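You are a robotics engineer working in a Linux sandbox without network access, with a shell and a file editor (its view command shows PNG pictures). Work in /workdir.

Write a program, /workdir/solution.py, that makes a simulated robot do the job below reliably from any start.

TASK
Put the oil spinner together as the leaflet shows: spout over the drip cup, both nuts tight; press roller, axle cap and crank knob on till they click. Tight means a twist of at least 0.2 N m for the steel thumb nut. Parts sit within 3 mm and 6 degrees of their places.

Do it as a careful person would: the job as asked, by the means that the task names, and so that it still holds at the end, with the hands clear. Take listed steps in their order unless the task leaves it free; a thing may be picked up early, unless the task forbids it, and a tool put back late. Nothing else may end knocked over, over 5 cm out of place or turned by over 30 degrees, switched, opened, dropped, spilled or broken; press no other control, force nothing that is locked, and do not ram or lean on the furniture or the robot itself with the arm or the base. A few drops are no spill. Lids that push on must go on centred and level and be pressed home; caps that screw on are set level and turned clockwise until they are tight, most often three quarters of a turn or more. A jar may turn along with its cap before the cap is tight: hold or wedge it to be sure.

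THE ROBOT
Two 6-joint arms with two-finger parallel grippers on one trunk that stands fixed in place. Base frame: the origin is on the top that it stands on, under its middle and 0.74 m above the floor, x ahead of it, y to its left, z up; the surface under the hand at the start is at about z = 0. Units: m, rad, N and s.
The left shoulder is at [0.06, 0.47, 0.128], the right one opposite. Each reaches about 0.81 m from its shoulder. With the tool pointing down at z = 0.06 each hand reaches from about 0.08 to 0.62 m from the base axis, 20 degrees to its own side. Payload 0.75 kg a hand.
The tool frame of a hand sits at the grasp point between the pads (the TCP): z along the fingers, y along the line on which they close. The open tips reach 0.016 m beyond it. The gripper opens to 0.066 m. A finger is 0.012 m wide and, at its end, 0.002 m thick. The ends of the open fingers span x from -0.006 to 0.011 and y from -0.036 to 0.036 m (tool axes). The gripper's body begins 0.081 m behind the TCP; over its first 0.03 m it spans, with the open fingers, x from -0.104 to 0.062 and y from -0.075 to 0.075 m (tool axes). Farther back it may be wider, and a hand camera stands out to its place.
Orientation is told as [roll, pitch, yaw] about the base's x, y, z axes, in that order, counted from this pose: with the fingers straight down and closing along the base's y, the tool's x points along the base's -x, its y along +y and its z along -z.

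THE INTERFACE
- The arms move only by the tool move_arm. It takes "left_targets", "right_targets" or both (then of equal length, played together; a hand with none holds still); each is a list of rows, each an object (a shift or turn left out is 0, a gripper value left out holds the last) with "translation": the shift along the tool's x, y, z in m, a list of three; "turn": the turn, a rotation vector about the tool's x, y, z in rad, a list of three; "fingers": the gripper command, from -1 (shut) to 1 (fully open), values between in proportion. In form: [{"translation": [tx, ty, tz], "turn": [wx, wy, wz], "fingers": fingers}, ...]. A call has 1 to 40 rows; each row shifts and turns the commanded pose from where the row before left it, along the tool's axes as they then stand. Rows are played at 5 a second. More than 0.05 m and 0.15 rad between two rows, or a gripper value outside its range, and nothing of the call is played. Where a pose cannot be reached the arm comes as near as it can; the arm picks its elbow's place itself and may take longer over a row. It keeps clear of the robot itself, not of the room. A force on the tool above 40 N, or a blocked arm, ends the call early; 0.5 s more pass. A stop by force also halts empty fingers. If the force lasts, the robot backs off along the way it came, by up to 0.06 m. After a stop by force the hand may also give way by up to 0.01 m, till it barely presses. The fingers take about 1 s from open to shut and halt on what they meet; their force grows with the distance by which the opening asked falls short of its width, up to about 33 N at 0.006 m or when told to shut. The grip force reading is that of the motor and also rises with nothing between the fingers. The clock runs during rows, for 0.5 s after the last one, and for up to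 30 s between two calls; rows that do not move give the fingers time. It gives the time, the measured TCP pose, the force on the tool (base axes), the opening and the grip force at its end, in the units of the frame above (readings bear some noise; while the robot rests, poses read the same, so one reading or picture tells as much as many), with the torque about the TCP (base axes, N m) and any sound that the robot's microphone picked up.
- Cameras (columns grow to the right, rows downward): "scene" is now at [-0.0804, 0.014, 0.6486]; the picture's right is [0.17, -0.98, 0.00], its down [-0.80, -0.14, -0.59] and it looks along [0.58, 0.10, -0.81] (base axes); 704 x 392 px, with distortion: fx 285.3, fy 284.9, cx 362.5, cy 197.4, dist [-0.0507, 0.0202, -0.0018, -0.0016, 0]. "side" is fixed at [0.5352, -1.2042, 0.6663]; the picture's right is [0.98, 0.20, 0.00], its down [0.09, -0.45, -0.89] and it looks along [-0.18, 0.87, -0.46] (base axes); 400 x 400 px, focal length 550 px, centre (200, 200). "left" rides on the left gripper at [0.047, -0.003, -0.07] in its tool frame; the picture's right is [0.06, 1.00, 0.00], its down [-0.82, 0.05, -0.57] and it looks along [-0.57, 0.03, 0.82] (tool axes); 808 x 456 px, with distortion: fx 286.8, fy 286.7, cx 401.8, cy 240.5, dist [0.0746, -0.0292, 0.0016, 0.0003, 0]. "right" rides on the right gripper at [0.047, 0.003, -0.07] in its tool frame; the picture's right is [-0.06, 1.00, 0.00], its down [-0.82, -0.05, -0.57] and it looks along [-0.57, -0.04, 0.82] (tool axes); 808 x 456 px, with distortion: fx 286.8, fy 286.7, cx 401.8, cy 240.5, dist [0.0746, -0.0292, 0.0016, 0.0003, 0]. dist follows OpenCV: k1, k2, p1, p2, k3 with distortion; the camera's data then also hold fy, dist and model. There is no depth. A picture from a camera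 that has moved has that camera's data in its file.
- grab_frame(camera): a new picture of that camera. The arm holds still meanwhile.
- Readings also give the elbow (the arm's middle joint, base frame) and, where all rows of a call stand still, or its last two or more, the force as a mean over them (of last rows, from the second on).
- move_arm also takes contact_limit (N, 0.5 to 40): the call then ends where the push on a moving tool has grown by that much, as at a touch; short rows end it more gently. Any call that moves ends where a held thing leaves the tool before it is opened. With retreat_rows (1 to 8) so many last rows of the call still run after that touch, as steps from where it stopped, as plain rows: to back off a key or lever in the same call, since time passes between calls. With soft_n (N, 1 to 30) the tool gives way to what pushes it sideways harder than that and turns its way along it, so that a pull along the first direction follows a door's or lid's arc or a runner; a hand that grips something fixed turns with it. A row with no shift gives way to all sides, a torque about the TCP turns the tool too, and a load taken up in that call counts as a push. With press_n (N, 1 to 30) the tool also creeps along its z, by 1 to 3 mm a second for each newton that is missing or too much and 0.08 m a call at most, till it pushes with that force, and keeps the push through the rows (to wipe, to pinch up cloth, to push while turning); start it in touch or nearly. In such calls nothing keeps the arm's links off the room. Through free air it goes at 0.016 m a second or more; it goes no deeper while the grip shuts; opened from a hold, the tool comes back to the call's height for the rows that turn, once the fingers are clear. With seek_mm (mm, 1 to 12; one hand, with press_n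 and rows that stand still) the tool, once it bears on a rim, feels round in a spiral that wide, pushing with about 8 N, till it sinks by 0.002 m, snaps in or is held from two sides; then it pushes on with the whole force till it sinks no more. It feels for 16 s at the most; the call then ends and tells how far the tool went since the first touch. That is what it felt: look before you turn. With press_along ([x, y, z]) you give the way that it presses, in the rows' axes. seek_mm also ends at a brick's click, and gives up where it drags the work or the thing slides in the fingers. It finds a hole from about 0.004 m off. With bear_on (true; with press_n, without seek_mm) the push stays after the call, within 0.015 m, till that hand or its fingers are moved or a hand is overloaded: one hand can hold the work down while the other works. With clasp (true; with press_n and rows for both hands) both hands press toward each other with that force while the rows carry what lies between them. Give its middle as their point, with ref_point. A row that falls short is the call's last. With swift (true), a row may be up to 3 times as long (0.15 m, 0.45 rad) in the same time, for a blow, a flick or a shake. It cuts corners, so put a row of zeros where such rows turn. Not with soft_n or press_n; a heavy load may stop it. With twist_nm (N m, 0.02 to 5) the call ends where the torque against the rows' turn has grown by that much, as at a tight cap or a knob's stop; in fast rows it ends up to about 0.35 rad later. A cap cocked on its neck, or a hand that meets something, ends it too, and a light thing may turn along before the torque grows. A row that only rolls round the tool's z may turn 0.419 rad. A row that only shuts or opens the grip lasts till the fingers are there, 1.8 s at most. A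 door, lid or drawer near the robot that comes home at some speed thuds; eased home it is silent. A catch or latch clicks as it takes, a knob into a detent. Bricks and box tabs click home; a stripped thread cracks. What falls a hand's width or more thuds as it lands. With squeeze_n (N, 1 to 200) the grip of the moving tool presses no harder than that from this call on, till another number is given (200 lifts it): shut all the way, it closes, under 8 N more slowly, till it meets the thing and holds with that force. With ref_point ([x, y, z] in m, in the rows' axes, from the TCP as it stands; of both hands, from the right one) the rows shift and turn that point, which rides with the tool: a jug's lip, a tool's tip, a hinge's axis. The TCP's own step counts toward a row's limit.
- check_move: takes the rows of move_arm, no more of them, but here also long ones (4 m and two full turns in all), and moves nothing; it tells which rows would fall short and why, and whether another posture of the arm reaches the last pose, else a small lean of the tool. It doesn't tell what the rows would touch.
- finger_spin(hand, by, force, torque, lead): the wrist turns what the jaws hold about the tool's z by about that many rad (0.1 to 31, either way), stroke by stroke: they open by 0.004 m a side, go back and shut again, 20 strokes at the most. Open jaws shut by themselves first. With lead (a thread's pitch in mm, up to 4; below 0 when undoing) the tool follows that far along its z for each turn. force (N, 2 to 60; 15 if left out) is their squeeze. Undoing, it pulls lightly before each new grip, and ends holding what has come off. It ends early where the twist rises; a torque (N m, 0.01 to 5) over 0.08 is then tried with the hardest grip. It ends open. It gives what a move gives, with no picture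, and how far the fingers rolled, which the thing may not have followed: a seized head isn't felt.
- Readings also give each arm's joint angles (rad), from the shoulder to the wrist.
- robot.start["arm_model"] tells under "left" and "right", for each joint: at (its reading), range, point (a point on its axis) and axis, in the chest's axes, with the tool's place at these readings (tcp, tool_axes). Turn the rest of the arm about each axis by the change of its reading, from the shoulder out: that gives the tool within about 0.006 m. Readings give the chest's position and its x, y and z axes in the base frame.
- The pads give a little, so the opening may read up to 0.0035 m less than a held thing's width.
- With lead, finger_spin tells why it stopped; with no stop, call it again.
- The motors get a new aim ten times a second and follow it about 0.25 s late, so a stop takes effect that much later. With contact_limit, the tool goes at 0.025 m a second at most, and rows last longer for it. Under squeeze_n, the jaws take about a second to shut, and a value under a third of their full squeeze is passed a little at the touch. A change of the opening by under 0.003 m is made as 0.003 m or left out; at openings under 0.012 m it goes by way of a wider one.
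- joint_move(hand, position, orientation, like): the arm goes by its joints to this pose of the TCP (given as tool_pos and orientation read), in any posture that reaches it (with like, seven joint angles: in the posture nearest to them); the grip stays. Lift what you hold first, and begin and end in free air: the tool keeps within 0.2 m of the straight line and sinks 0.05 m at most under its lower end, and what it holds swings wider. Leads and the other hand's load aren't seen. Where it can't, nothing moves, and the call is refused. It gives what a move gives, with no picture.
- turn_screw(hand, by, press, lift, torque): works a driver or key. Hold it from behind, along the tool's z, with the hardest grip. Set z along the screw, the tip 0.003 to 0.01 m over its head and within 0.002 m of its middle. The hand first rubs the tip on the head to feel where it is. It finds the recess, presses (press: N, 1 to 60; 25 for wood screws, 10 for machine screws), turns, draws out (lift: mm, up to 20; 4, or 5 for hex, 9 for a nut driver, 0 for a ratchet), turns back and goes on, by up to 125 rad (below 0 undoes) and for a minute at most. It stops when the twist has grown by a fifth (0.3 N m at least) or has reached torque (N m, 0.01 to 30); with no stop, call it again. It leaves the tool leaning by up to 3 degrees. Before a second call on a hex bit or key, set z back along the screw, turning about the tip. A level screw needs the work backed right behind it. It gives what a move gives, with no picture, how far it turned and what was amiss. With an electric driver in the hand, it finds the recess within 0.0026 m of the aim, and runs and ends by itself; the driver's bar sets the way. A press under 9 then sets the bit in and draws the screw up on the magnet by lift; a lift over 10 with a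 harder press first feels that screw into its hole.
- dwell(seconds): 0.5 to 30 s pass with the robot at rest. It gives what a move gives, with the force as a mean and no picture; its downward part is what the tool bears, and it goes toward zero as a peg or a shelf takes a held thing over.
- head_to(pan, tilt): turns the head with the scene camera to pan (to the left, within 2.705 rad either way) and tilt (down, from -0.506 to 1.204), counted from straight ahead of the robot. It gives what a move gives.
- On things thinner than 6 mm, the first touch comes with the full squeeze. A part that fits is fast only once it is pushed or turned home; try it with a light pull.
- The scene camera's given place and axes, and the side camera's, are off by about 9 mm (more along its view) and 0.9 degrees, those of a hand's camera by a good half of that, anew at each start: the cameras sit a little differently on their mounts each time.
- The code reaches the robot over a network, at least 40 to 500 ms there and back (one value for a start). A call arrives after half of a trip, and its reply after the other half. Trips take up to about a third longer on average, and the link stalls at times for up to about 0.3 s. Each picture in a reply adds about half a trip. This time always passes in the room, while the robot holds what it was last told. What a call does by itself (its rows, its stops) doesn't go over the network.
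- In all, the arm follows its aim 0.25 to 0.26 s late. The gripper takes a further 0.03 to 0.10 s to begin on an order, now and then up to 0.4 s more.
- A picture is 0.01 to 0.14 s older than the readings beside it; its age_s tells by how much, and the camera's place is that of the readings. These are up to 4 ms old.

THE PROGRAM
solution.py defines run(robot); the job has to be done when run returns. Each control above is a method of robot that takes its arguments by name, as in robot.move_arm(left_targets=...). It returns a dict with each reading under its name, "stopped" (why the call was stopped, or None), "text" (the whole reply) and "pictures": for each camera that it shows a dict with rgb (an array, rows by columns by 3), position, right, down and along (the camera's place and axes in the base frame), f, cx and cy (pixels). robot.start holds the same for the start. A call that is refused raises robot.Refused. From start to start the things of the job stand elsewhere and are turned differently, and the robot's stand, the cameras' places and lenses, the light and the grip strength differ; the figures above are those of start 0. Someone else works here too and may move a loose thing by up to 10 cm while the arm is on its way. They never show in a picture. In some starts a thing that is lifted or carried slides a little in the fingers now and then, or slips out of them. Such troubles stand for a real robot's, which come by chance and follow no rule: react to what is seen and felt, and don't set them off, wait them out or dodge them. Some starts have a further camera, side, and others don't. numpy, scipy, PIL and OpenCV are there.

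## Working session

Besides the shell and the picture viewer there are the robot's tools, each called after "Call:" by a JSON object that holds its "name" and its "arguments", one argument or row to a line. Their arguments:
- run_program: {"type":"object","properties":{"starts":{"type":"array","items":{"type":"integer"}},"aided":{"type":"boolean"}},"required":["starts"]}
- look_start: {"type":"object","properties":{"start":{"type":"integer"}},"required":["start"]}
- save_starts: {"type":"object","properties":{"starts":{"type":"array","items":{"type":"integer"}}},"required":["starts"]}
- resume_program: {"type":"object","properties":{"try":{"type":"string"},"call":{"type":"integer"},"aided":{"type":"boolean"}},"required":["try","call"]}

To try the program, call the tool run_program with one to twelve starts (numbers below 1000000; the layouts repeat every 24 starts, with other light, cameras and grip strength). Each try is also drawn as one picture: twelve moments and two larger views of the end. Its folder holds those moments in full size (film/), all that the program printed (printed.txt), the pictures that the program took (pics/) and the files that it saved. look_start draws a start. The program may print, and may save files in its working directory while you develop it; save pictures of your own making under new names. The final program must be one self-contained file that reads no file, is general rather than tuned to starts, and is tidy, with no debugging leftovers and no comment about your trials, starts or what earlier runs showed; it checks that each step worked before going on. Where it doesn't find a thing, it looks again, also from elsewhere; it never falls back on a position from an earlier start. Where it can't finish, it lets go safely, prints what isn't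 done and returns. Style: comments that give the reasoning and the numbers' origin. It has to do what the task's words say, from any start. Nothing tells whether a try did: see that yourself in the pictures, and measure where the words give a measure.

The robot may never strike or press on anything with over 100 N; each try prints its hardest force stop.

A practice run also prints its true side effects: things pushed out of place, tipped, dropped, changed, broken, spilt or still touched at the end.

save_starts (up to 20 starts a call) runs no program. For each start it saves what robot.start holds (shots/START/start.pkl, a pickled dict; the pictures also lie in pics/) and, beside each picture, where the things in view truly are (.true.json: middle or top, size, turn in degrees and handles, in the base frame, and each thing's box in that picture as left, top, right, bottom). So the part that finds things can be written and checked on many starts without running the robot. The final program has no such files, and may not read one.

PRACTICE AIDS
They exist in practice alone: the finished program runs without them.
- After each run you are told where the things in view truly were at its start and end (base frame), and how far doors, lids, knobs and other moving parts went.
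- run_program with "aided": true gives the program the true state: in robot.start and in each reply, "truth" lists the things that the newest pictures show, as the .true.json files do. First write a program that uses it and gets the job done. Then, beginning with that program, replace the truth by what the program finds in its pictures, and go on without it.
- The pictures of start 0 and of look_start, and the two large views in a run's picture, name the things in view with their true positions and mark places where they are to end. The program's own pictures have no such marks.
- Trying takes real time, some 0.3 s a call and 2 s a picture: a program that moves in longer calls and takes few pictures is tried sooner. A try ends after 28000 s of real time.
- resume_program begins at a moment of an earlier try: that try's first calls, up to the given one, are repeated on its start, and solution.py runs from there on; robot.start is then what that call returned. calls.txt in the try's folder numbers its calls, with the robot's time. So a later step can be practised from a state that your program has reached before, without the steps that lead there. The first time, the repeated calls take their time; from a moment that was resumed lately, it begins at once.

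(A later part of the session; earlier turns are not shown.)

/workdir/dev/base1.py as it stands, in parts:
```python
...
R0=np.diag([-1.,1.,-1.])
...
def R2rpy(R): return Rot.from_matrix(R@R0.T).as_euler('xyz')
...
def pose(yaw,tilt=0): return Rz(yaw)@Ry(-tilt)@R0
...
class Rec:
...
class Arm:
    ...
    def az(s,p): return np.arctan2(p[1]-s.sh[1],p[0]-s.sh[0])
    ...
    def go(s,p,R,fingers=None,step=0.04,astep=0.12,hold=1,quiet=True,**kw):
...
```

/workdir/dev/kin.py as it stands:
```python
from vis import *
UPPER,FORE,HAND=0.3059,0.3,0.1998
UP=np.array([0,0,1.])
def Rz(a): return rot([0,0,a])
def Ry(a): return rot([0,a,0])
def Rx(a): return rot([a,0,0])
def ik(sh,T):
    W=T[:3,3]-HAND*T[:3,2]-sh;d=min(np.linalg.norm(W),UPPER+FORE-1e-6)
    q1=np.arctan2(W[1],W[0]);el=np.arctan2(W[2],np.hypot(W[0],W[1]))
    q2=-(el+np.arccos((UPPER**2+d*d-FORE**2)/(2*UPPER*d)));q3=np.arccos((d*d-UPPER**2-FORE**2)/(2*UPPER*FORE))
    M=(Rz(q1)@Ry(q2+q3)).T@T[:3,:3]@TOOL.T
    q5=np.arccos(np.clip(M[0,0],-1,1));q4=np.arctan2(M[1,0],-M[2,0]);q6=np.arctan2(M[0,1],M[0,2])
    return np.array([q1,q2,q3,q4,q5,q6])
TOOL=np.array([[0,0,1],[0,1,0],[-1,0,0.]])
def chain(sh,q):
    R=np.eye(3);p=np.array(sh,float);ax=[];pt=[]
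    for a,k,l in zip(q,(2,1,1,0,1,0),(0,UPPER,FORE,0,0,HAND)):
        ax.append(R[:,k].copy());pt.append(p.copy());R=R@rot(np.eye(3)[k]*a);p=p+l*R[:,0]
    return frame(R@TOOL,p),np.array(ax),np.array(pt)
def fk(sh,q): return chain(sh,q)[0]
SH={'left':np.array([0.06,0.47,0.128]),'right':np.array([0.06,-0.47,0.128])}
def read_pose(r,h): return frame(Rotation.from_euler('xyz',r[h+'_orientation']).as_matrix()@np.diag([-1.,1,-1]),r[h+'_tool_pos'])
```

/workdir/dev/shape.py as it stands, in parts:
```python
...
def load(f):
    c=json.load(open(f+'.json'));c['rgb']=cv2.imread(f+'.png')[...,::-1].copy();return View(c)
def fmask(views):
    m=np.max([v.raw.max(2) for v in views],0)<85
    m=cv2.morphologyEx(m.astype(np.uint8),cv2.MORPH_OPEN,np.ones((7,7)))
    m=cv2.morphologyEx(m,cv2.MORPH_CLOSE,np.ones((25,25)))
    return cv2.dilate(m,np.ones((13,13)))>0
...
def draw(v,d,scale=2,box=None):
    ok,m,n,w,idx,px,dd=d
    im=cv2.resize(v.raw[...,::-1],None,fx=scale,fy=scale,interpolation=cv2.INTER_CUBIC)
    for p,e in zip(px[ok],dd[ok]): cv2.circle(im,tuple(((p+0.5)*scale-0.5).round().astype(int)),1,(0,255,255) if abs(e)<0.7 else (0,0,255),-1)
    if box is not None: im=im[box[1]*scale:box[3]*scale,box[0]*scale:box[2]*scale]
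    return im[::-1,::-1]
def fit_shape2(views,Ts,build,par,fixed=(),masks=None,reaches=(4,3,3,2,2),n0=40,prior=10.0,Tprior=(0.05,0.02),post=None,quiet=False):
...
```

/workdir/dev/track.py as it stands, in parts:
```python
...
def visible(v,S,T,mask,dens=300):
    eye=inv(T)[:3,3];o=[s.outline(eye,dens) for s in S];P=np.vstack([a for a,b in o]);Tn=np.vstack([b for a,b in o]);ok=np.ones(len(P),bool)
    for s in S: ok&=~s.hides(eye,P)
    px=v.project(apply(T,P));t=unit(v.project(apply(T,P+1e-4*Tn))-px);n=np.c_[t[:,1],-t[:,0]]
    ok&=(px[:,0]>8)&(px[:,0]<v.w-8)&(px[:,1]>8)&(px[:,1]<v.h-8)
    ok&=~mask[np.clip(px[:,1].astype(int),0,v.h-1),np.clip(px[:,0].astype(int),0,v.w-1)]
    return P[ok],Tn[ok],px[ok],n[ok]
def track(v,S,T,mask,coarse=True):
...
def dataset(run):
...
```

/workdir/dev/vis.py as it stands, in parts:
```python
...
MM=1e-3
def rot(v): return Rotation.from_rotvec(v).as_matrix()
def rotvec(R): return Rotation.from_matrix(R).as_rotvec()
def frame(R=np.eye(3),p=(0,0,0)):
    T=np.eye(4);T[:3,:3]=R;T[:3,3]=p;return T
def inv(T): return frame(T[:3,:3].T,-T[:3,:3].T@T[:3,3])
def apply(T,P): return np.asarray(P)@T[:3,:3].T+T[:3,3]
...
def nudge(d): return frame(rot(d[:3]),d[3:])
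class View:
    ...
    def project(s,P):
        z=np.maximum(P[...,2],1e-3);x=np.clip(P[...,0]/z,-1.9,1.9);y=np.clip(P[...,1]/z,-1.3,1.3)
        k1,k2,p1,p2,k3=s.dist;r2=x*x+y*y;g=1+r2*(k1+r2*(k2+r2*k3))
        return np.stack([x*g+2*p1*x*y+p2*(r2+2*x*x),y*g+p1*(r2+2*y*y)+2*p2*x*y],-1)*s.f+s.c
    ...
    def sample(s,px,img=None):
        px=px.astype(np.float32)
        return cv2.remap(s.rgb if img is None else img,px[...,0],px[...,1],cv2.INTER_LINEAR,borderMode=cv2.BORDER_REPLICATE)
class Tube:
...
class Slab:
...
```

```bash
cd /workdir
cd dev; cat > armfit3.py <<'EOF'
from track import *
import kin
np.set_printoptions(linewidth=220,suppress=True,precision=2)
H=pickle.load(open('/tmp/H.pkl','rb'))
def fk2(sh,q,L):
    R=np.eye(3);p=np.array(sh,float)
    for a,k,l in zip(q,(2,1,1,0,1,0),(0,UPPER+L[0],FORE+L[1],0,0,HAND)):
        R=R@rot(np.eye(3)[k]*a);p=p+l*R[:,0]
    return frame(R@TOOL,p)
def grav(sh,q):
    T,ax,pt=chain(sh,q);g=np.array([0,0,-9.81])
    m=[(0.8,(pt[1]+pt[2])/2,1),(0.9,(pt[2]+pt[3])/2,2),(0.9,T[:3,3]-0.12*T[:3,2],5)]
    return np.array([sum(ax[j]@np.cross(c-pt[j],k*g) for k,c,l in m if l>=j) for j in range(6)])
for run in ('../runs/005_start0','../runs/005_start4','../runs/005_start5'):
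    res,mount,B=pickle.load(open(run+'/cal.pkl','rb'))
    for h in SH:
        D=[d for d in res if d['h']==h]
        for d in D: d['q_']=ik(SH[h],d['read']@inv(mount[h]));d['g']=grav(SH[h],d['q_'])
        q0=np.mean([d['q_'] for d in D],0)
        def r(x,w):
            out=[]
            for d in D:
                C=fk2(SH[h],d['q_']+x[:6]+x[20:26]*(d['q_']-q0)+x[26:32]*d['g'],x[18:20])@mount[h]@nudge(x[6:12]);Bb=B@nudge(x[12:18])
                E=inv(C)@Bb@inv(d['T']);out+=list(rotvec(E[:3,:3])/0.001)+list(E[:3,3]/0.0005)
            return np.r_[out,x[:6]/0.05,x[6:9]/0.02,x[9:12]/0.01,x[12:14]/w[0],x[14]/0.005,x[15:18]/0.01,x[18:20]/w[1],x[20:26]/w[2],x[26:32]/w[3]]
        z=1e-6
        for name,w in (('plain',(z,z,z,z)),('tilt',(0.01,z,z,z)),('len',(z,.005,z,z)),('gain',(z,z,.02,z)),('grav',(z,z,z,.005))):
            s=least_squares(r,np.zeros(32),args=(w,),loss='soft_l1',x_scale=np.r_[[.01]*12,[w[0]]*2,[.01]*4,[w[1]]*2,[w[2]]*6,[w[3]]*6]);e=s.fun[:6*len(D)].reshape(-1,6);x=s.x
            print(run[-1],h[0],name,round(s.cost),np.degrees(e[:,:3].std(0)*0.001),e[:,3:].std(0)*.5,'base',x[15:18]*1e3,{'plain':np.degrees(x[:6]),'tilt':np.degrees(x[12:14]),'len':x[18:20]*1e3,'gain':x[20:26]*100,'grav':np.degrees(x[27:31])}[name])
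EOF
python3 armfit3.py
```

```text
0 l plain 99 [0.09 0.08 0.09] [0.44 0.81 1.17] base [-2.27  5.46  0.19] [ 0.08  0.28 -0.35  0.71 -0.57  0.23]
0 l tilt 65 [0.09 0.08 0.07] [0.44 0.43 0.53] base [1.3  1.96 2.68] [-0.29 -0.47]
0 l len 98 [0.09 0.08 0.09] [0.43 0.72 1.28] base [-3.87  4.51 -0.59] [-0.68 -1.64]
0 l gain 80 [0.06 0.07 0.06] [0.42 0.73 1.19] base [ 0.03  7.72 -2.65] [-0.94 -0.    0.41  0.09  0.14 -0.1 ]
0 l grav 95 [0.07 0.09 0.08] [0.44 0.78 1.13] base [-1.92  5.79  0.15] [-0.    0.33 -0.27 -0.13]
0 r plain 42 [0.07 0.03 0.04] [0.39 0.52 0.45] base [-2.02  0.05 -0.33] [-0.09  0.25  0.1   0.8  -0.39 -2.72]
0 r tilt 36 [0.07 0.04 0.04] [0.35 0.43 0.47] base [-1.89 -1.38 -3.11] [-0.32 -0.17]
0 r len 41 [0.07 0.03 0.04] [0.33 0.55 0.42] base [-2.21 -0.    0.27] [ 0.94 -0.11]
0 r gain 36 [0.06 0.04 0.05] [0.36 0.54 0.44] base [-2.65  0.89 -1.26] [-0.09  0.23  0.38  0.22  0.06  0.07]
0 r grav 40 [0.06 0.04 0.04] [0.39 0.52 0.47] base [-2.06  0.51 -0.31] [-0.01  0.03 -0.14  0.18]
4 l plain 80 [0.12 0.07 0.08] [0.47 0.85 0.68] base [ 4.69  5.21 -1.11] [ 0.82  0.35 -0.32 -2.79 -1.12  0.87]
4 l tilt 66 [0.08 0.07 0.08] [0.48 0.74 0.61] base [ 4.32  3.23 -2.25] [-0.29  0.1 ]
4 l len 79 [0.12 0.07 0.08] [0.47 0.83 0.65] base [ 5.27  5.51 -0.87] [0.7  0.59]
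4 l gain 65 [0.08 0.06 0.07] [0.49 0.83 0.67] base [ 5.29  6.36 -1.8 ] [-0.28 -0.18  0.08  0.83  0.01  0.05]
4 l grav 70 [0.08 0.07 0.08] [0.53 0.86 0.66] base [ 4.67  5.82 -0.67] [-0.02  0.08 -0.62 -0.08]
4 r plain 51 [0.06 0.05 0.06] [0.38 0.64 0.48] base [-2.79  3.79  0.91] [-0.46  0.25 -0.53  2.03 -0.72 -0.18]
4 r tilt 34 [0.05 0.05 0.03] [0.38 0.28 0.55] base [-0.43  5.68 -5.2 ] [-0.01 -0.64]
4 r len 51 [0.06 0.05 0.06] [0.38 0.62 0.49] base [-3.09  3.91  0.91] [0.08 0.31]
4 r gain 44 [0.05 0.05 0.05] [0.38 0.62 0.48] base [-3.02  3.95  0.2 ] [ 0.11 -0.32 -0.24  0.43 -0.27  0.15]
4 r grav 47 [0.05 0.05 0.06] [0.37 0.64 0.48] base [-2.93  4.21  0.57] [-0.01 -0.01 -0.31  0.22]
5 l plain 43 [0.05 0.05 0.06] [0.28 0.63 0.33] base [-0.08  0.84  0.91] [-0.45  0.22  0.11  1.89  0.15  2.25]
5 l tilt 36 [0.06 0.05 0.06] [0.3  0.44 0.23] base [-1.69 -0.46 -0.56] [-0.1   0.26]
5 l len 43 [0.05 0.05 0.06] [0.28 0.63 0.32] base [0.12 0.67 0.98] [0.16 0.24]
5 l gain 41 [0.04 0.05 0.06] [0.29 0.63 0.32] base [0.3  0.45 0.38] [-0.07  0.01  0.21 -0.15  0.11 -0.02]
5 l grav 42 [0.04 0.05 0.06] [0.29 0.63 0.32] base [0.1 0.5 0.7] [-0.01  0.09  0.05  0.05]
5 r plain 57 [0.05 0.08 0.04] [0.6  0.86 0.38] base [-2.35  1.78  2.31] [ 0.14 -0.07 -0.41  0.26  0.61 -3.89]
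5 r tilt 37 [0.05 0.07 0.04] [0.57 0.37 0.26] base [0.2  2.77 0.85] [-0.07 -0.35]
5 r len 57 [0.05 0.08 0.04] [0.58 0.86 0.39] base [-2.45  0.85  2.38] [-0.35 -0.63]
5 r gain 52 [0.04 0.08 0.04] [0.64 0.83 0.33] base [-1.88  2.37  3.33] [-0.43  0.21  0.31 -0.07  0.28 -0.22]
5 r grav 56 [0.04 0.08 0.04] [0.6  0.88 0.36] base [-2.23  1.9   2.28] [ 0.01  0.11  0.02 -0.02]
```

```bash
cd /workdir/dev; cat > parts0.py <<'EOF'
from track import *
np.set_printoptions(linewidth=220,suppress=True,precision=2)
H=pickle.load(open('/tmp/H.pkl','rb'))[:2]
st,out,mount,B=dataset('../runs/004_start0')
tr={t['name']:t for t in st['truth'][::-1]}
def cam(d):
    k=H[d['h']=='right'];x=k['x'];return fk(SH[d['h']],ik(SH[d['h']],d['v'].read@inv(mount[d['h']]))+x[:6])@k['M']
masks={h:fmask([d['v'] for d in out if d['h']==h]) for h in SH}
def place(n): t=tr[n];return frame(Rz(np.radians(t['yaw'])),[t['centre'][0],t['centre'][1],0])
J={'spinner drum':((9,10),lambda p:[Tube(p['r'],0,p['h'],p['ri'],edges='tis'),Tube(p['cr'],2,p['ch'],p['ci'],edges='ti')],dict(r=70,h=80,ri=67.5,cr=16,ch=14,ci=13.2),('r','h')),
'spinner basket':((11,12),lambda p:[Tube(p['r'],0,p['h'],p['ri'],edges='tisb'),Tube(p['cr'],2,p['ch'],edges='ts'),Tube(p['sr'],p['ch'],p['sh'],edges='ts',bevel=.5)],dict(r=58,h=45,ri=55,cr=9,ch=45,sr=4,sh=96),('r',)),
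'spinner lid':((13,14),lambda p:[Tube(p['r'],p['h']-2,p['h'],edges='t'),Tube(p['cr'],p['h'],p['ch'],p['ci'],edges='tisb',bevel=.3)],dict(r=72,h=7,cr=13,ch=21,ci=5),('r','ch')),
'drip cup':((17,18),lambda p:[Tube(p['r'],0,p['h'],p['ri'],edges='tib',r0=p['r0'])],dict(r=25,h=28,ri=23.8,r0=21),('r','h')),
'bearing bush':((19,20),lambda p:[Tube(p['r'],0,p['h'],p['ri'],edges='tisb',bevel=.2)],dict(r=11,h=10,ri=4.8),('r',)),
'spacer sleeve':((21,22),lambda p:[Tube(p['r'],0,p['h'],p['ri'],edges='tisb',bevel=.2)],dict(r=9,h=40,ri=4.8),('h',)),
'bridge bar':((23,24,3,2),lambda p:[Slab([(-128,-18),(128,-18),(128,18),(-128,18)],0,p['h'],'tb',3),Tube(p['pr'],p['h'],p['ph'],at=(p['px'],0),edges='ts',bevel=.5)]+[Tube(p['ri'] if x else p['r2'],p['h']-.1,p['h'],at=(x*p['hx'],0),edges='t') for x in(-1,0,1)],dict(h=10,pr=4,ph=41,px=51,ri=5,r2=5,hx=112),()),
'hand wheel':((25,26),lambda p:[Tube(p['r'],p['t0'],p['t1'],edges='tb'),Tube(p['rr'],0,p['h'],edges='t'),Tube(p['cr'],p['h'],p['ch'],p['ci'],edges='tis'),Tube(p['pr'],p['h'],p['ph'],at=(p['px'],p['py']),edges='ts',bevel=.5)],dict(r=40,t0=2,t1=9,rr=37,h=11,cr=9.5,ch=22,ci=4.6,pr=3,ph=25,px=28,py=0),('r','ph')),
'steel thumb nut':((27,28),lambda p:[Tube(p['r'],0,p['h'],p['ri'],edges='tisb')],dict(r=12.7,h=14,ri=4.3),('h',)),
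'drive roller':((29,30),lambda p:[Tube(p['r'],0,p['h'],edges='tsb',bevel=.3)],dict(r=11,h=18),('r',)),
'axle cap':((31,32),lambda p:[Tube(p['r'],0,p['h'],edges='tsb',bevel=.6)],dict(r=9,h=13),('r',))}
ims=[]
for n,(idx,build,par,fixed) in J.items():
    vs=[out[i]['v'] for i in idx];O=place(n)
    if n=='spinner drum': O[1,3]-=0.0;O=O@frame(p=[0,0.013,0])
    Ts=[];S=build(par)
    for i in idx:
        d=out[i];T=inv(cam(d))@O;best=[]
        P,Tn,px,nr=visible(d['v'],S,T,masks[d['h']],500)
        for dx in np.arange(-10,10.1,1):
            for dy in np.arange(-10,10.1,1):
                T2=T@frame(p=[dx*MM,dy*MM,0]);q=d['v'].project(apply(T2,P));best.append((np.linalg.norm(d['v'].sample((q+1.5*nr)[None])-d['v'].sample((q-1.5*nr)[None]),axis=2).clip(0,40).mean(),dx,dy,T2))
        b=max(best,key=lambda b:b[0]);Ts.append(b[3])
    print(n,b[1:3],end=' ')
    par,Ts,data=fit_shape2(vs,Ts,build,par,fixed,[masks[out[i]['h']] for i in idx],reaches=(7,6,5,4,3,3,2,2),Tprior=(0.003,0.003,0.01,0.005,0.005,0.002))
    k=1;c=vs[k].project(apply(Ts[k],[0,0,tr[n]['size'][2]/2])).astype(int);w=150 if tr[n]['size'][0]>0.1 else 100 if tr[n]['size'][0]>0.04 else 50
    im=draw(vs[k],data[k],300//w,(c[0]-w,max(c[1]-w,0),c[0]+w,max(c[1]-w,0)+2*w));ims.append(cv2.resize(im,(400,400),interpolation=cv2.INTER_AREA))
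ims.append(ims[0]*0);cv2.imwrite('/tmp/a.png',np.vstack([np.hstack(ims[i:i+4]) for i in (0,4,8)]))
EOF
python3 parts0.py
```

```text
spinner drum (np.float64(-2.0), np.float64(-1.0)) mad 0.08 {'r': 70.0, 'h': 80.0, 'ri': 67.86, 'cr': 16.51, 'ch': 13.08, 'ci': 13.3}
spinner basket (np.float64(1.0), np.float64(2.0)) mad 0.164 {'r': 58.0, 'h': 44.57, 'ri': 54.8, 'cr': 9.05, 'ch': 44.62, 'sr': 4.52, 'sh': 93.69}
spinner lid (np.float64(-3.0), np.float64(-5.0)) mad 0.242 {'r': 72.0, 'h': 9.48, 'cr': 14.83, 'ch': 21.0, 'ci': 4.95}
drip cup (np.float64(0.0), np.float64(1.0)) mad 0.13 {'r': 25.0, 'h': 28.0, 'ri': 25.0, 'r0': 20.85}
bearing bush (np.float64(2.0), np.float64(1.0)) mad 0.237 {'r': 11.0, 'h': 9.58, 'ri': 4.46}
spacer sleeve (np.float64(0.0), np.float64(-2.0)) mad 0.24 {'r': 8.97, 'h': 40.0, 'ri': 4.45}
bridge bar (np.float64(2.0), np.float64(4.0)) mad 0.135 {'h': 9.68, 'pr': 3.96, 'ph': 39.31, 'px': 51.43, 'ri': 4.47, 'r2': 5.21, 'hx': 112.1}
hand wheel (np.float64(1.0), np.float64(0.0)) mad 0.16 {'r': 40.0, 't0': 2.64, 't1': 9.35, 'rr': 37.18, 'h': 11.21, 'cr': 9.88, 'ch': 21.94, 'ci': 4.43, 'pr': 3.05, 'ph': 25.0, 'px': 29.11, 'py': -0.21}
steel thumb nut (np.float64(-1.0), np.float64(-2.0)) mad 0.347 {'r': 12.6, 'h': 14.0, 'ri': 4.28}
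drive roller (np.float64(-2.0), np.float64(0.0)) mad 0.227 {'r': 11.0, 'h': 18.48}
axle cap (np.float64(2.0), np.float64(0.0)) mad 0.268 {'r': 9.0, 'h': 13.58}
```

View /tmp/a.png

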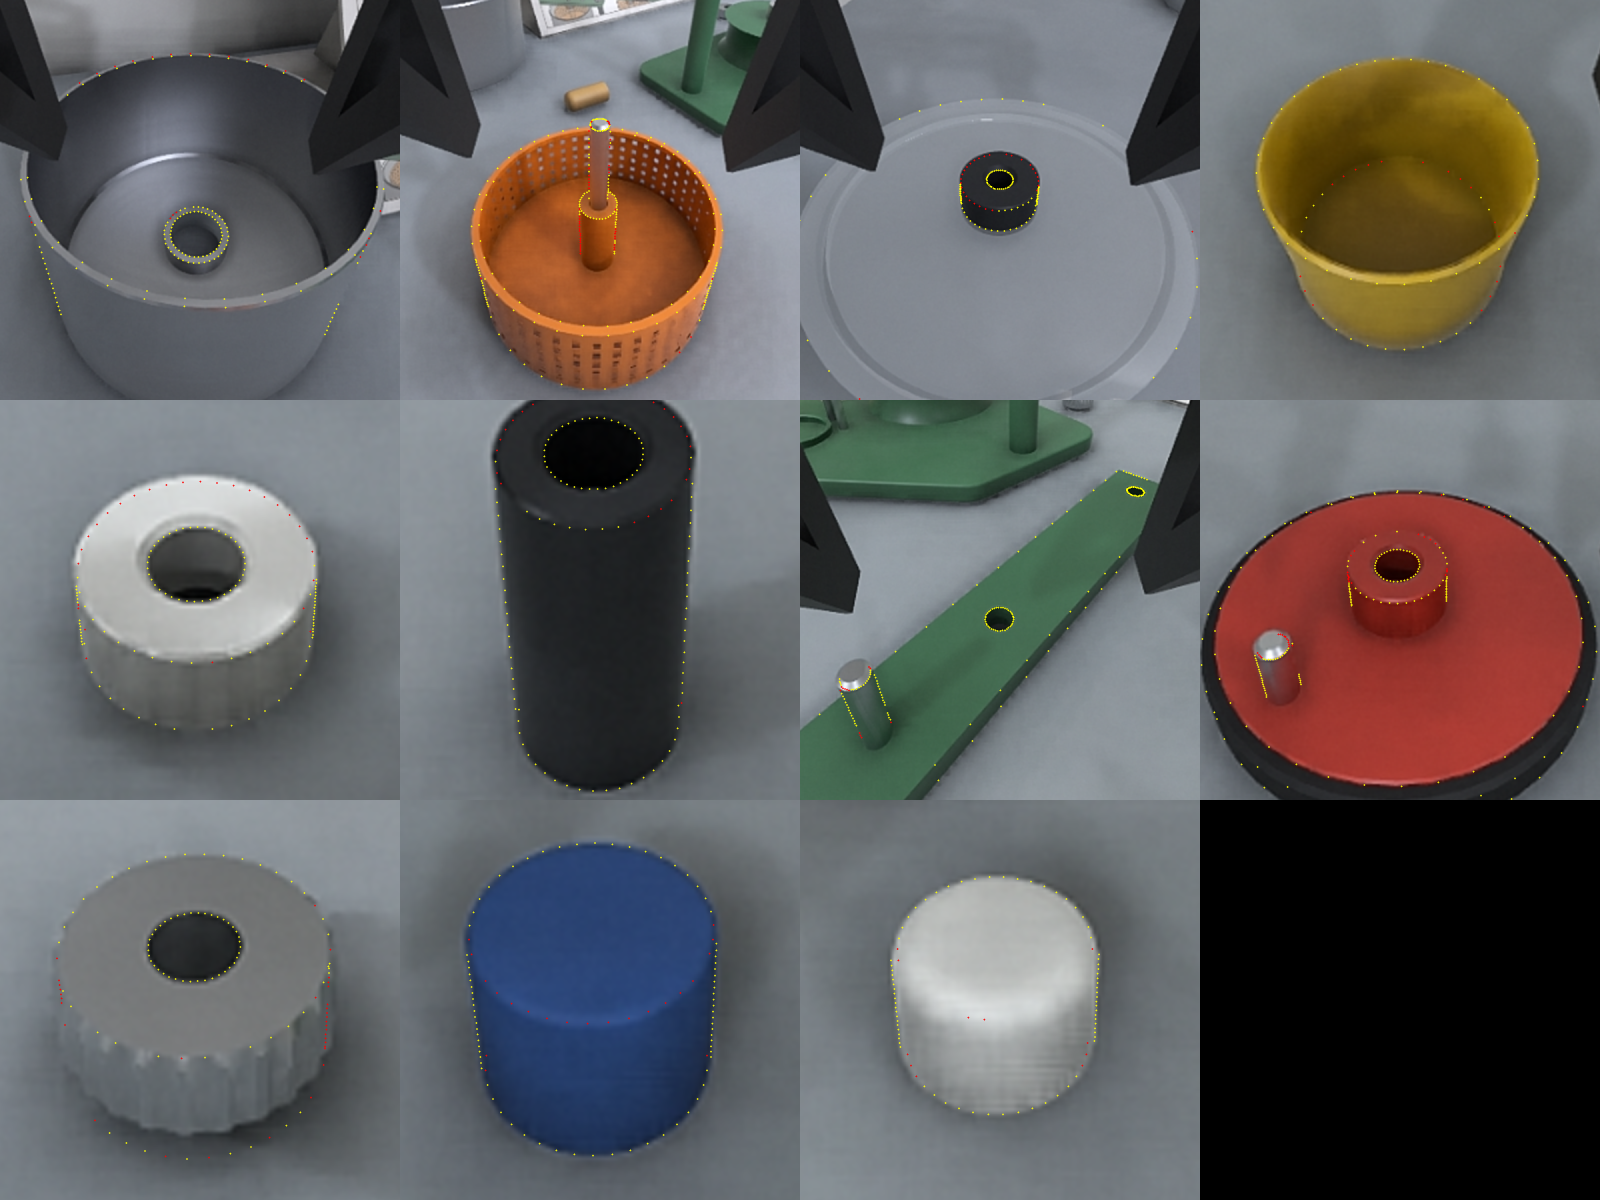

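```bash
cd /workdir
(cat dev/vis.py; sed 1d dev/kin.py; sed -e '/^def R[zy]/d' dev/base1.py; cat <<'EOF'
def run(robot):
    robot=Rec(robot);rng=np.random.default_rng(0)
    A=Arm(robot,'right');L=Arm(robot,'left');out=[]
    L.go([0.25,0.4,0.3],R0)
    for p,tilt in (([0.24,-0.02,0.21],0.0),([0.24,0.08,0.21],0.5),([0.3,-0.38,0.10],0.0)):
        R=pose(A.az(p),tilt)
        A.last=robot.joint_move(hand='right',position=[p[0],p[1],0.26 if tilt==0 else 0.22],orientation=list(R2rpy(R)));A.p=np.array([p[0],p[1],0.26 if tilt==0 else 0.22]);A.R=R
        print(A.last['time_s'],A.last['text'].split('\n')[-1])
        A.go(p,R,hold=1)
        q0=ik(SH['right'],frame(R,p))
        for k in range(60):
            q=ik(SH['right'],read_pose(A.last,'right'))
            s=np.where(rng.random(6)<0.7,np.sign(q0-q+1e-9),-np.sign(q0-q+1e-9))
            lead=s*np.radians([0.6,1.8,1.3,0.9,0.9,0.7])*rng.random(6)+np.radians([0,-0.5,0,0,0,0])
            T=fk(SH['right'],q+lead);A.go(T[:3,3],T[:3,:3],hold=1)
            out.append((q,q+lead,ik(SH['right'],read_pose(A.last,'right'))))
    pickle.dump(np.array(out),open('steps.pkl','wb'))
EOF
) > solution.py
```

```text
(no output)
```

Call:
{"name": "run_program", "arguments": {
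  "starts": [4]
}}

```text
start 4: the program ran to its end; ended at 257 s after 187 calls; force stops 3, the hardest at 40 N; side effects: spin base is still touched; picture: runs/007_start4/film.png
truly, at the start (base frame, m): spinner base middle [0.234, 0.05, 0.084], turned -90.0 degrees; drip cup middle [0.004, -0.334, 0.014], turned 91.0 degrees; bearing bush middle [0.435, -0.305, 0.005], turned -13.0 degrees; spinner drum middle [0.403, 0.319, 0.04], turned -160.0 degrees; spinner basket middle [0.197, 0.288, 0.048], turned -79.0 degrees; spinner lid middle [0.396, 0.514, 0.011], turned -1.0 degrees; spacer sleeve middle [0.2, -0.347, 0.02], turned 156.0 degrees; spacer sleeve middle [0.036, -0.136, 0.02], turned 101.0 degrees; bridge bar middle [0.365, -0.228, 0.021], turned -98.0 degrees; hand wheel middle [0.238, -0.19, 0.013], turned -25.0 degrees; steel thumb nut middle [0.277, -0.282, 0.007], turned -49.0 degrees; steel thumb nut middle [0.169, -0.297, 0.007], turned -102.0 degrees; drive roller middle [0.271, -0.333, 0.009], turned 64.0 degrees; axle cap middle [0.062, -0.293, 0.007], turned -26.0 degrees; crank knob middle [0.381, 0.125, 0.009], turned -152.0 degrees; oil spinner leaflet middle [0.534, -0.01, 0.133], turned -90.0 degrees
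truly, at the end (base frame, m): spinner base middle [0.254, 0.053, 0.084], turned -78.0 degrees; drip cup middle [0.004, -0.334, 0.014], turned 91.0 degrees; bearing bush middle [0.435, -0.305, 0.005], turned -13.0 degrees; spinner drum middle [0.403, 0.319, 0.04], turned -160.0 degrees; spinner basket middle [0.197, 0.288, 0.048], turned -79.0 degrees; spinner lid middle [0.396, 0.514, 0.011], turned -1.0 degrees; spacer sleeve middle [0.2, -0.347, 0.02], turned 156.0 degrees; spacer sleeve middle [0.036, -0.136, 0.02], turned 101.0 degrees; bridge bar middle [0.365, -0.228, 0.021], turned -98.0 degrees; hand wheel middle [0.238, -0.19, 0.013], turned -25.0 degrees; steel thumb nut middle [0.277, -0.282, 0.007], turned -49.0 degrees; steel thumb nut middle [0.169, -0.297, 0.007], turned -102.0 degrees; drive roller middle [0.271, -0.333, 0.009], turned 64.0 degrees; axle cap middle [0.062, -0.293, 0.007], turned -26.0 degrees; crank knob middle [0.381, 0.125, 0.009], turned -152.0 degrees; oil spinner leaflet middle [0.534, -0.01, 0.133], turned -90.0 degrees
5.0 head pan, tilt: [-0.056, 1.201]
89.2 head pan, tilt: [-0.056, 1.201]
173.6 stopped (right hand): the force on the tool passed its limit at 40 N (the readings are from after the stop); the commanded pose is now the measured one
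right cmd [ 0.3  -0.38  0.1 ] err [ -9.  367.7 -35.2] aerr [ 6.81 -7.72 40.37] F [2.3, 5.4, 0.3] stop stopped in row 4 (right hand): the force on the tool passed its limit at 40 N (the readings are from after the stop); the commanded pose is now the measured one t 175.2
right cmd [ 0.2906 -0.0163  0.0723] err [-34.2  57.1  -4.9] aerr [ 0.06 -2.32  5.22] F [5.3, 22.9, 4.2] stop stopped in row 4 (right hand): the force on the tool passed its limit at 40 N (the readings are from after the stop); the commanded pose is now the measured one t 177.0
```

```bash
cd /workdir; python3 - <<'EOF'
import pickle,numpy as np,cv2
D=np.degrees(pickle.load(open('runs/007_start4/steps.pkl','rb')))
im=np.full((600,1500,3),255,np.uint8)
for j in range(6):
    ox,oy=(j%3)*500+250,(j//3)*300+150;s=100 if j in(1,2) else 220
    for g in np.arange(-2.5,2.6,0.5):
        if abs(g*s)<245: cv2.line(im,(int(ox+g*s),oy-145),(int(ox+g*s),oy+145),(220,220,220) if g else (0,0,0))
        if abs(g*s)<145: cv2.line(im,(ox-245,int(oy+g*s)),(ox+245,int(oy+g*s)),(220,220,220) if g else (0,0,0))
    for i,(q,c,q2) in enumerate(D): cv2.circle(im,(int(ox+(c-q)[j]*s),int(oy-(q2-q)[j]*s)),2,[(0,0,255),(0,160,0),(255,0,0)][i//60],-1)
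    cv2.putText(im,f'j{j+1}',(ox-240,oy-120),0,0.7,(0,0,0))
cv2.imwrite('/tmp/a.png',im)
EOF
```

```text
(no output)
```

View /tmp/a.png

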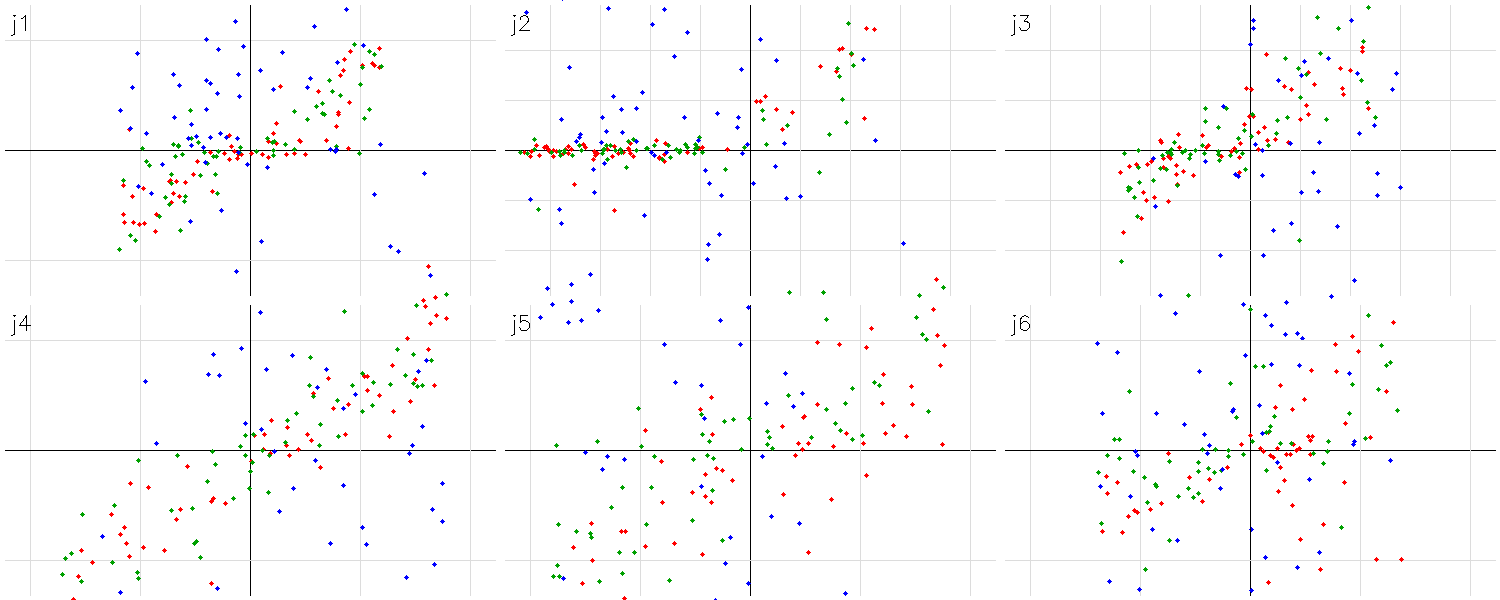

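```bash
cd /workdir/dev; python3 - <<'EOF'
from track import *
np.set_printoptions(linewidth=200,suppress=True,precision=2)
st,LOG=pickle.load(open('../runs/006_start0/log.pkl','rb'));E=[]
for n,kw,r in LOG:
    if n=='move_arm' and 'right_targets' in kw:
        q=ik(SH['right'],read_pose(r,'right'));j=np.array(r['right_joint angles'])[[0,1,3,4,5,6]];E.append(np.degrees(j-q))
E=np.array(E);print(E[:30].mean(0),E[:30].std(0),E[35:60].mean(0),E[35:60].std(0))
D=np.degrees(pickle.load(open('../runs/007_start4/steps.pkl','rb')))
for k in range(20,44): print((D[k,1]-D[k,0]),(D[k,2]-D[k,0]))
EOF
```

```text
[ 0.01 78.81 11.18  0.01  0.07 -0.04] [0.03 0.06 0.08 0.03 0.07 0.05] [-0.01 78.8  11.22  0.02  0.02 -0.07] [0.04 0.03 0.05 0.05 0.05 0.06]
[ 0.39  1.14  0.08  0.75 -0.34  0.23] [ 0.11  0.31  0.    0.32 -0.43 -0.41]
[-0.43  0.92 -1.04  0.29 -0.72  0.16] [-0.29  1.01 -0.5   0.25 -0.5  -0.14]
[ 0.45 -2.03 -0.18  0.63  0.74  0.69] [ 0.01  0.04 -0.01  0.06  0.21 -0.5 ]
[-0.55 -1.36  1.12 -0.63  0.26 -0.54] [ 0.09 -0.61  0.99 -0.29 -0.47 -1.5 ]
[ 0.25 -1.56 -0.16  0.84  0.62  0.58] [-0.02 -0.02  0.02  0.29  0.08 -0.5 ]
[-0.32 -1.96 -1.3  -0.32  0.15 -0.27] [-0.21 -0.   -0.22 -0.27 -0.2  -0.13]
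[-0.11 -2.05 -0.73  0.44 -0.81  0.06] [-0.02  0.03 -0.15  0.07 -0.73 -0.01]
[ 0.57 -0.86 -0.67  0.02  0.15  0.62] [ 0.39 -0.11 -0.22  0.07  0.11  0.27]
[-0.43 -1.66 -0.79  0.07  0.22 -0.4 ] [-0.37  0.06 -0.08  0.07  0.03 -0.24]
[0.08 0.06 0.93 0.81 0.31 0.17] [ 0.04  0.49  0.55  0.46  0.21 -0.02]
[-0.35 -0.84 -1.27  0.1   0.41  0.28] [-0.2   0.07 -0.82  0.13  0.48 -0.02]
[ 0.31  0.27 -0.05 -0.17  0.85  0.11] [ 0.27  0.41  0.26 -0.23  0.52  0.19]
[-0.5   0.86 -0.9   0.82 -0.74  0.13] [-0.34  0.79  0.09  0.57 -0.95  0.01]
[-0.06 -0.51 -0.42  0.89  0.24 -0.58] [-0.04  0.01  0.05  0.6   0.   -0.38]
[ 0.59 -2.01  1.01  0.8  -0.57  0.25] [ 0.46 -0.02  1.55  0.65 -0.67  0.23]
[ 0.4  -1.87  0.14 -0.56  0.37  0.43] [ 0.17 -0.04  0.23 -0.43 -0.23 -0.15]
[ 0.14 -1.75  0.9  -0.18  0.87  0.47] [ 0.29 -0.35  0.82 -0.61  0.02 -1.2 ]
[ 0.43  1.02 -0.88 -0.33  0.52  0.39] [ 0.36  0.95  0.07 -0.31  0.03  0.36]
[ 0.12 -1.65 -1.03 -0.55 -0.17  0.08] [ 0.12  0.03 -0.15 -0.49  0.07  0.08]
[-0.04  0.89 -1.07  0.36  0.26  0.19] [-0.02  1.   -0.43  0.32  0.03  0.18]
[-0.33 -1.2  -0.81  0.53  0.31  0.21] [-0.14  0.07 -0.52  0.34  0.49 -0.  ]
[-0.26 -2.02 -0.11  0.79  0.85 -0.18] [-0.11  0.   -0.07  0.68  0.78 -0.14]
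[-0.36 -1.43 -1.08  0.59 -0.22 -0.65] [-0.14  0.01 -0.68  0.25  0.18 -0.12]
[ 0.09 -0.48 -0.56 -0.69  0.55  0.23] [-0.03  0.02 -0.26 -0.82  0.55  0.01]
```

```bash
cd /workdir; (cat dev/vis.py; sed 1d dev/kin.py; sed -e '/^def R[zy]/d' dev/base1.py; cat <<'EOF'
def run(robot):
    robot=Rec(robot);rng=np.random.default_rng(0)
    A=Arm(robot,'right');L=Arm(robot,'left');out=[]
    L.go([0.25,0.4,0.3],R0);A.go([0.3,-0.5,0.3],R0)
    for r,z,tilt in ((0.49,0.21,0.0),(0.6,0.21,0.5),(0.26,0.12,0.0)):
        p=[0.06+r*np.cos(-0.2),-0.47+r*np.sin(-0.2),z]
        R=pose(A.az(p),tilt);A.go(p,R)
        A.last=robot.joint_move(hand='right',position=p,orientation=list(R2rpy(R)))
        q0=ik(SH['right'],frame(R,p))
        for k in range(70):
            q=ik(SH['right'],read_pose(A.last,'right'))
            s=np.where((rng.random(6)<0.7)|(abs(q0-q)>0.02),np.sign(q0-q+1e-9),-np.sign(q0-q+1e-9))
            lead=s*np.radians([0.6,2.3,1.5,0.9,0.9,0.7])*np.sqrt(rng.random(6))+np.radians([0,-1.2*r/0.5,-0.2,0,0,0])
            T=fk(SH['right'],q+lead);A.go(T[:3,3],T[:3,:3],hold=1)
            out.append((q,q+lead,ik(SH['right'],read_pose(A.last,'right'))))
    pickle.dump(np.array(out),open('steps.pkl','wb'))
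EOF
) > solution.py; cat > dev/plotsteps.py <<'EOF'
import pickle,numpy as np,cv2,sys
D=np.degrees(pickle.load(open(sys.argv[1],'rb')))
im=np.full((600,1500,3),255,np.uint8)
for j in range(6):
    ox,oy=(j%3)*500+250,(j//3)*300+150;s=(220,65,130,220,220,220)[j]
    for g in np.arange(-3.5,3.6,0.5):
        if abs(g*s)<245: cv2.line(im,(int(ox+g*s),oy-145),(int(ox+g*s),oy+145),(220,220,220) if g else (0,0,0))
        if abs(g*s)<145: cv2.line(im,(ox-245,int(oy+g*s)),(ox+245,int(oy+g*s)),(220,220,220) if g else (0,0,0))
    for i,(q,c,q2) in enumerate(D): cv2.circle(im,(int(ox+(c-q)[j]*s),int(oy-(q2-q)[j]*s)),2,[(0,0,255),(0,160,0),(255,0,0)][i*3//len(D)],-1)
    cv2.putText(im,f'j{j+1}',(ox-240,oy-120),0,0.7,(0,0,0))
cv2.imwrite('/tmp/a.png',im)
EOF
```

```text
(no output)
```

Call:
{"name": "run_program", "arguments": {
  "starts": [4],
  "aided": true
}}

```text
start 4: the program ran to its end; ended at 299 s after 218 calls; force stops 3, the hardest at 54 N; side effects: none; picture: runs/008_start4/film.png
truly, at the start (base frame, m): spinner base middle [0.234, 0.05, 0.084], turned -90.0 degrees; drip cup middle [0.004, -0.334, 0.014], turned 91.0 degrees; bearing bush middle [0.435, -0.305, 0.005], turned -13.0 degrees; spinner drum middle [0.403, 0.319, 0.04], turned -160.0 degrees; spinner basket middle [0.197, 0.288, 0.048], turned -79.0 degrees; spinner lid middle [0.396, 0.514, 0.011], turned -1.0 degrees; spacer sleeve middle [0.2, -0.347, 0.02], turned 156.0 degrees; spacer sleeve middle [0.036, -0.136, 0.02], turned 101.0 degrees; bridge bar middle [0.365, -0.228, 0.021], turned -98.0 degrees; hand wheel middle [0.238, -0.19, 0.013], turned -25.0 degrees; steel thumb nut middle [0.277, -0.282, 0.007], turned -49.0 degrees; steel thumb nut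 middle [0.169, -0.297, 0.007], turned -102.0 degrees; drive roller middle [0.271, -0.333, 0.009], turned 64.0 degrees; axle cap middle [0.062, -0.293, 0.007], turned -26.0 degrees; crank knob middle [0.381, 0.125, 0.009], turned -152.0 degrees; oil spinner leaflet middle [0.534, -0.01, 0.133], turned -90.0 degrees
truly, at the end (base frame, m): spinner base middle [0.234, 0.05, 0.084], turned -90.0 degrees; drip cup middle [0.004, -0.334, 0.014], turned 91.0 degrees; bearing bush middle [0.435, -0.305, 0.005], turned -13.0 degrees; spinner drum middle [0.403, 0.319, 0.04], turned -160.0 degrees; spinner basket middle [0.197, 0.288, 0.048], turned -79.0 degrees; spinner lid middle [0.396, 0.514, 0.011], turned -1.0 degrees; spacer sleeve middle [0.2, -0.347, 0.02], turned 156.0 degrees; spacer sleeve middle [0.036, -0.136, 0.02], turned 101.0 degrees; bridge bar middle [0.365, -0.228, 0.021], turned -98.0 degrees; hand wheel middle [0.238, -0.19, 0.013], turned -25.0 degrees; steel thumb nut middle [0.277, -0.282, 0.007], turned -49.0 degrees; steel thumb nut middle [0.169, -0.297, 0.007], turned -102.0 degrees; drive roller middle [0.271, -0.333, 0.009], turned 64.0 degrees; axle cap middle [0.062, -0.293, 0.007], turned -26.0 degrees; crank knob middle [0.381, 0.125, 0.009], turned -152.0 degrees
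right cmd [ 0.5459 -0.5616  0.2157] err [-7.3 -1.9 -5.1] aerr [ 0.37  1.93 -0.1 ] F [-5.0, 0.8, -1.1] stop stopped in row 2 (right hand): the force on the tool passed its limit at 40 N (the readings are from after the stop); the commanded pose is now the measured one t 25.2
right cmd [ 0.648  -0.5892  0.21  ] err [-100.    10.7    1.3] aerr [ 5.58 23.71 -0.26] F [12.0, -2.8, 8.3] stop stopped in row 5 (right hand): the force on the tool passed its limit at 54 N (the readings are from after the stop); the commanded pose is now the measured one t 104.6
```

```bash
cd /workdir; python3 dev/plotsteps.py runs/008_start4/steps.pkl
```

```text
(no output)
```

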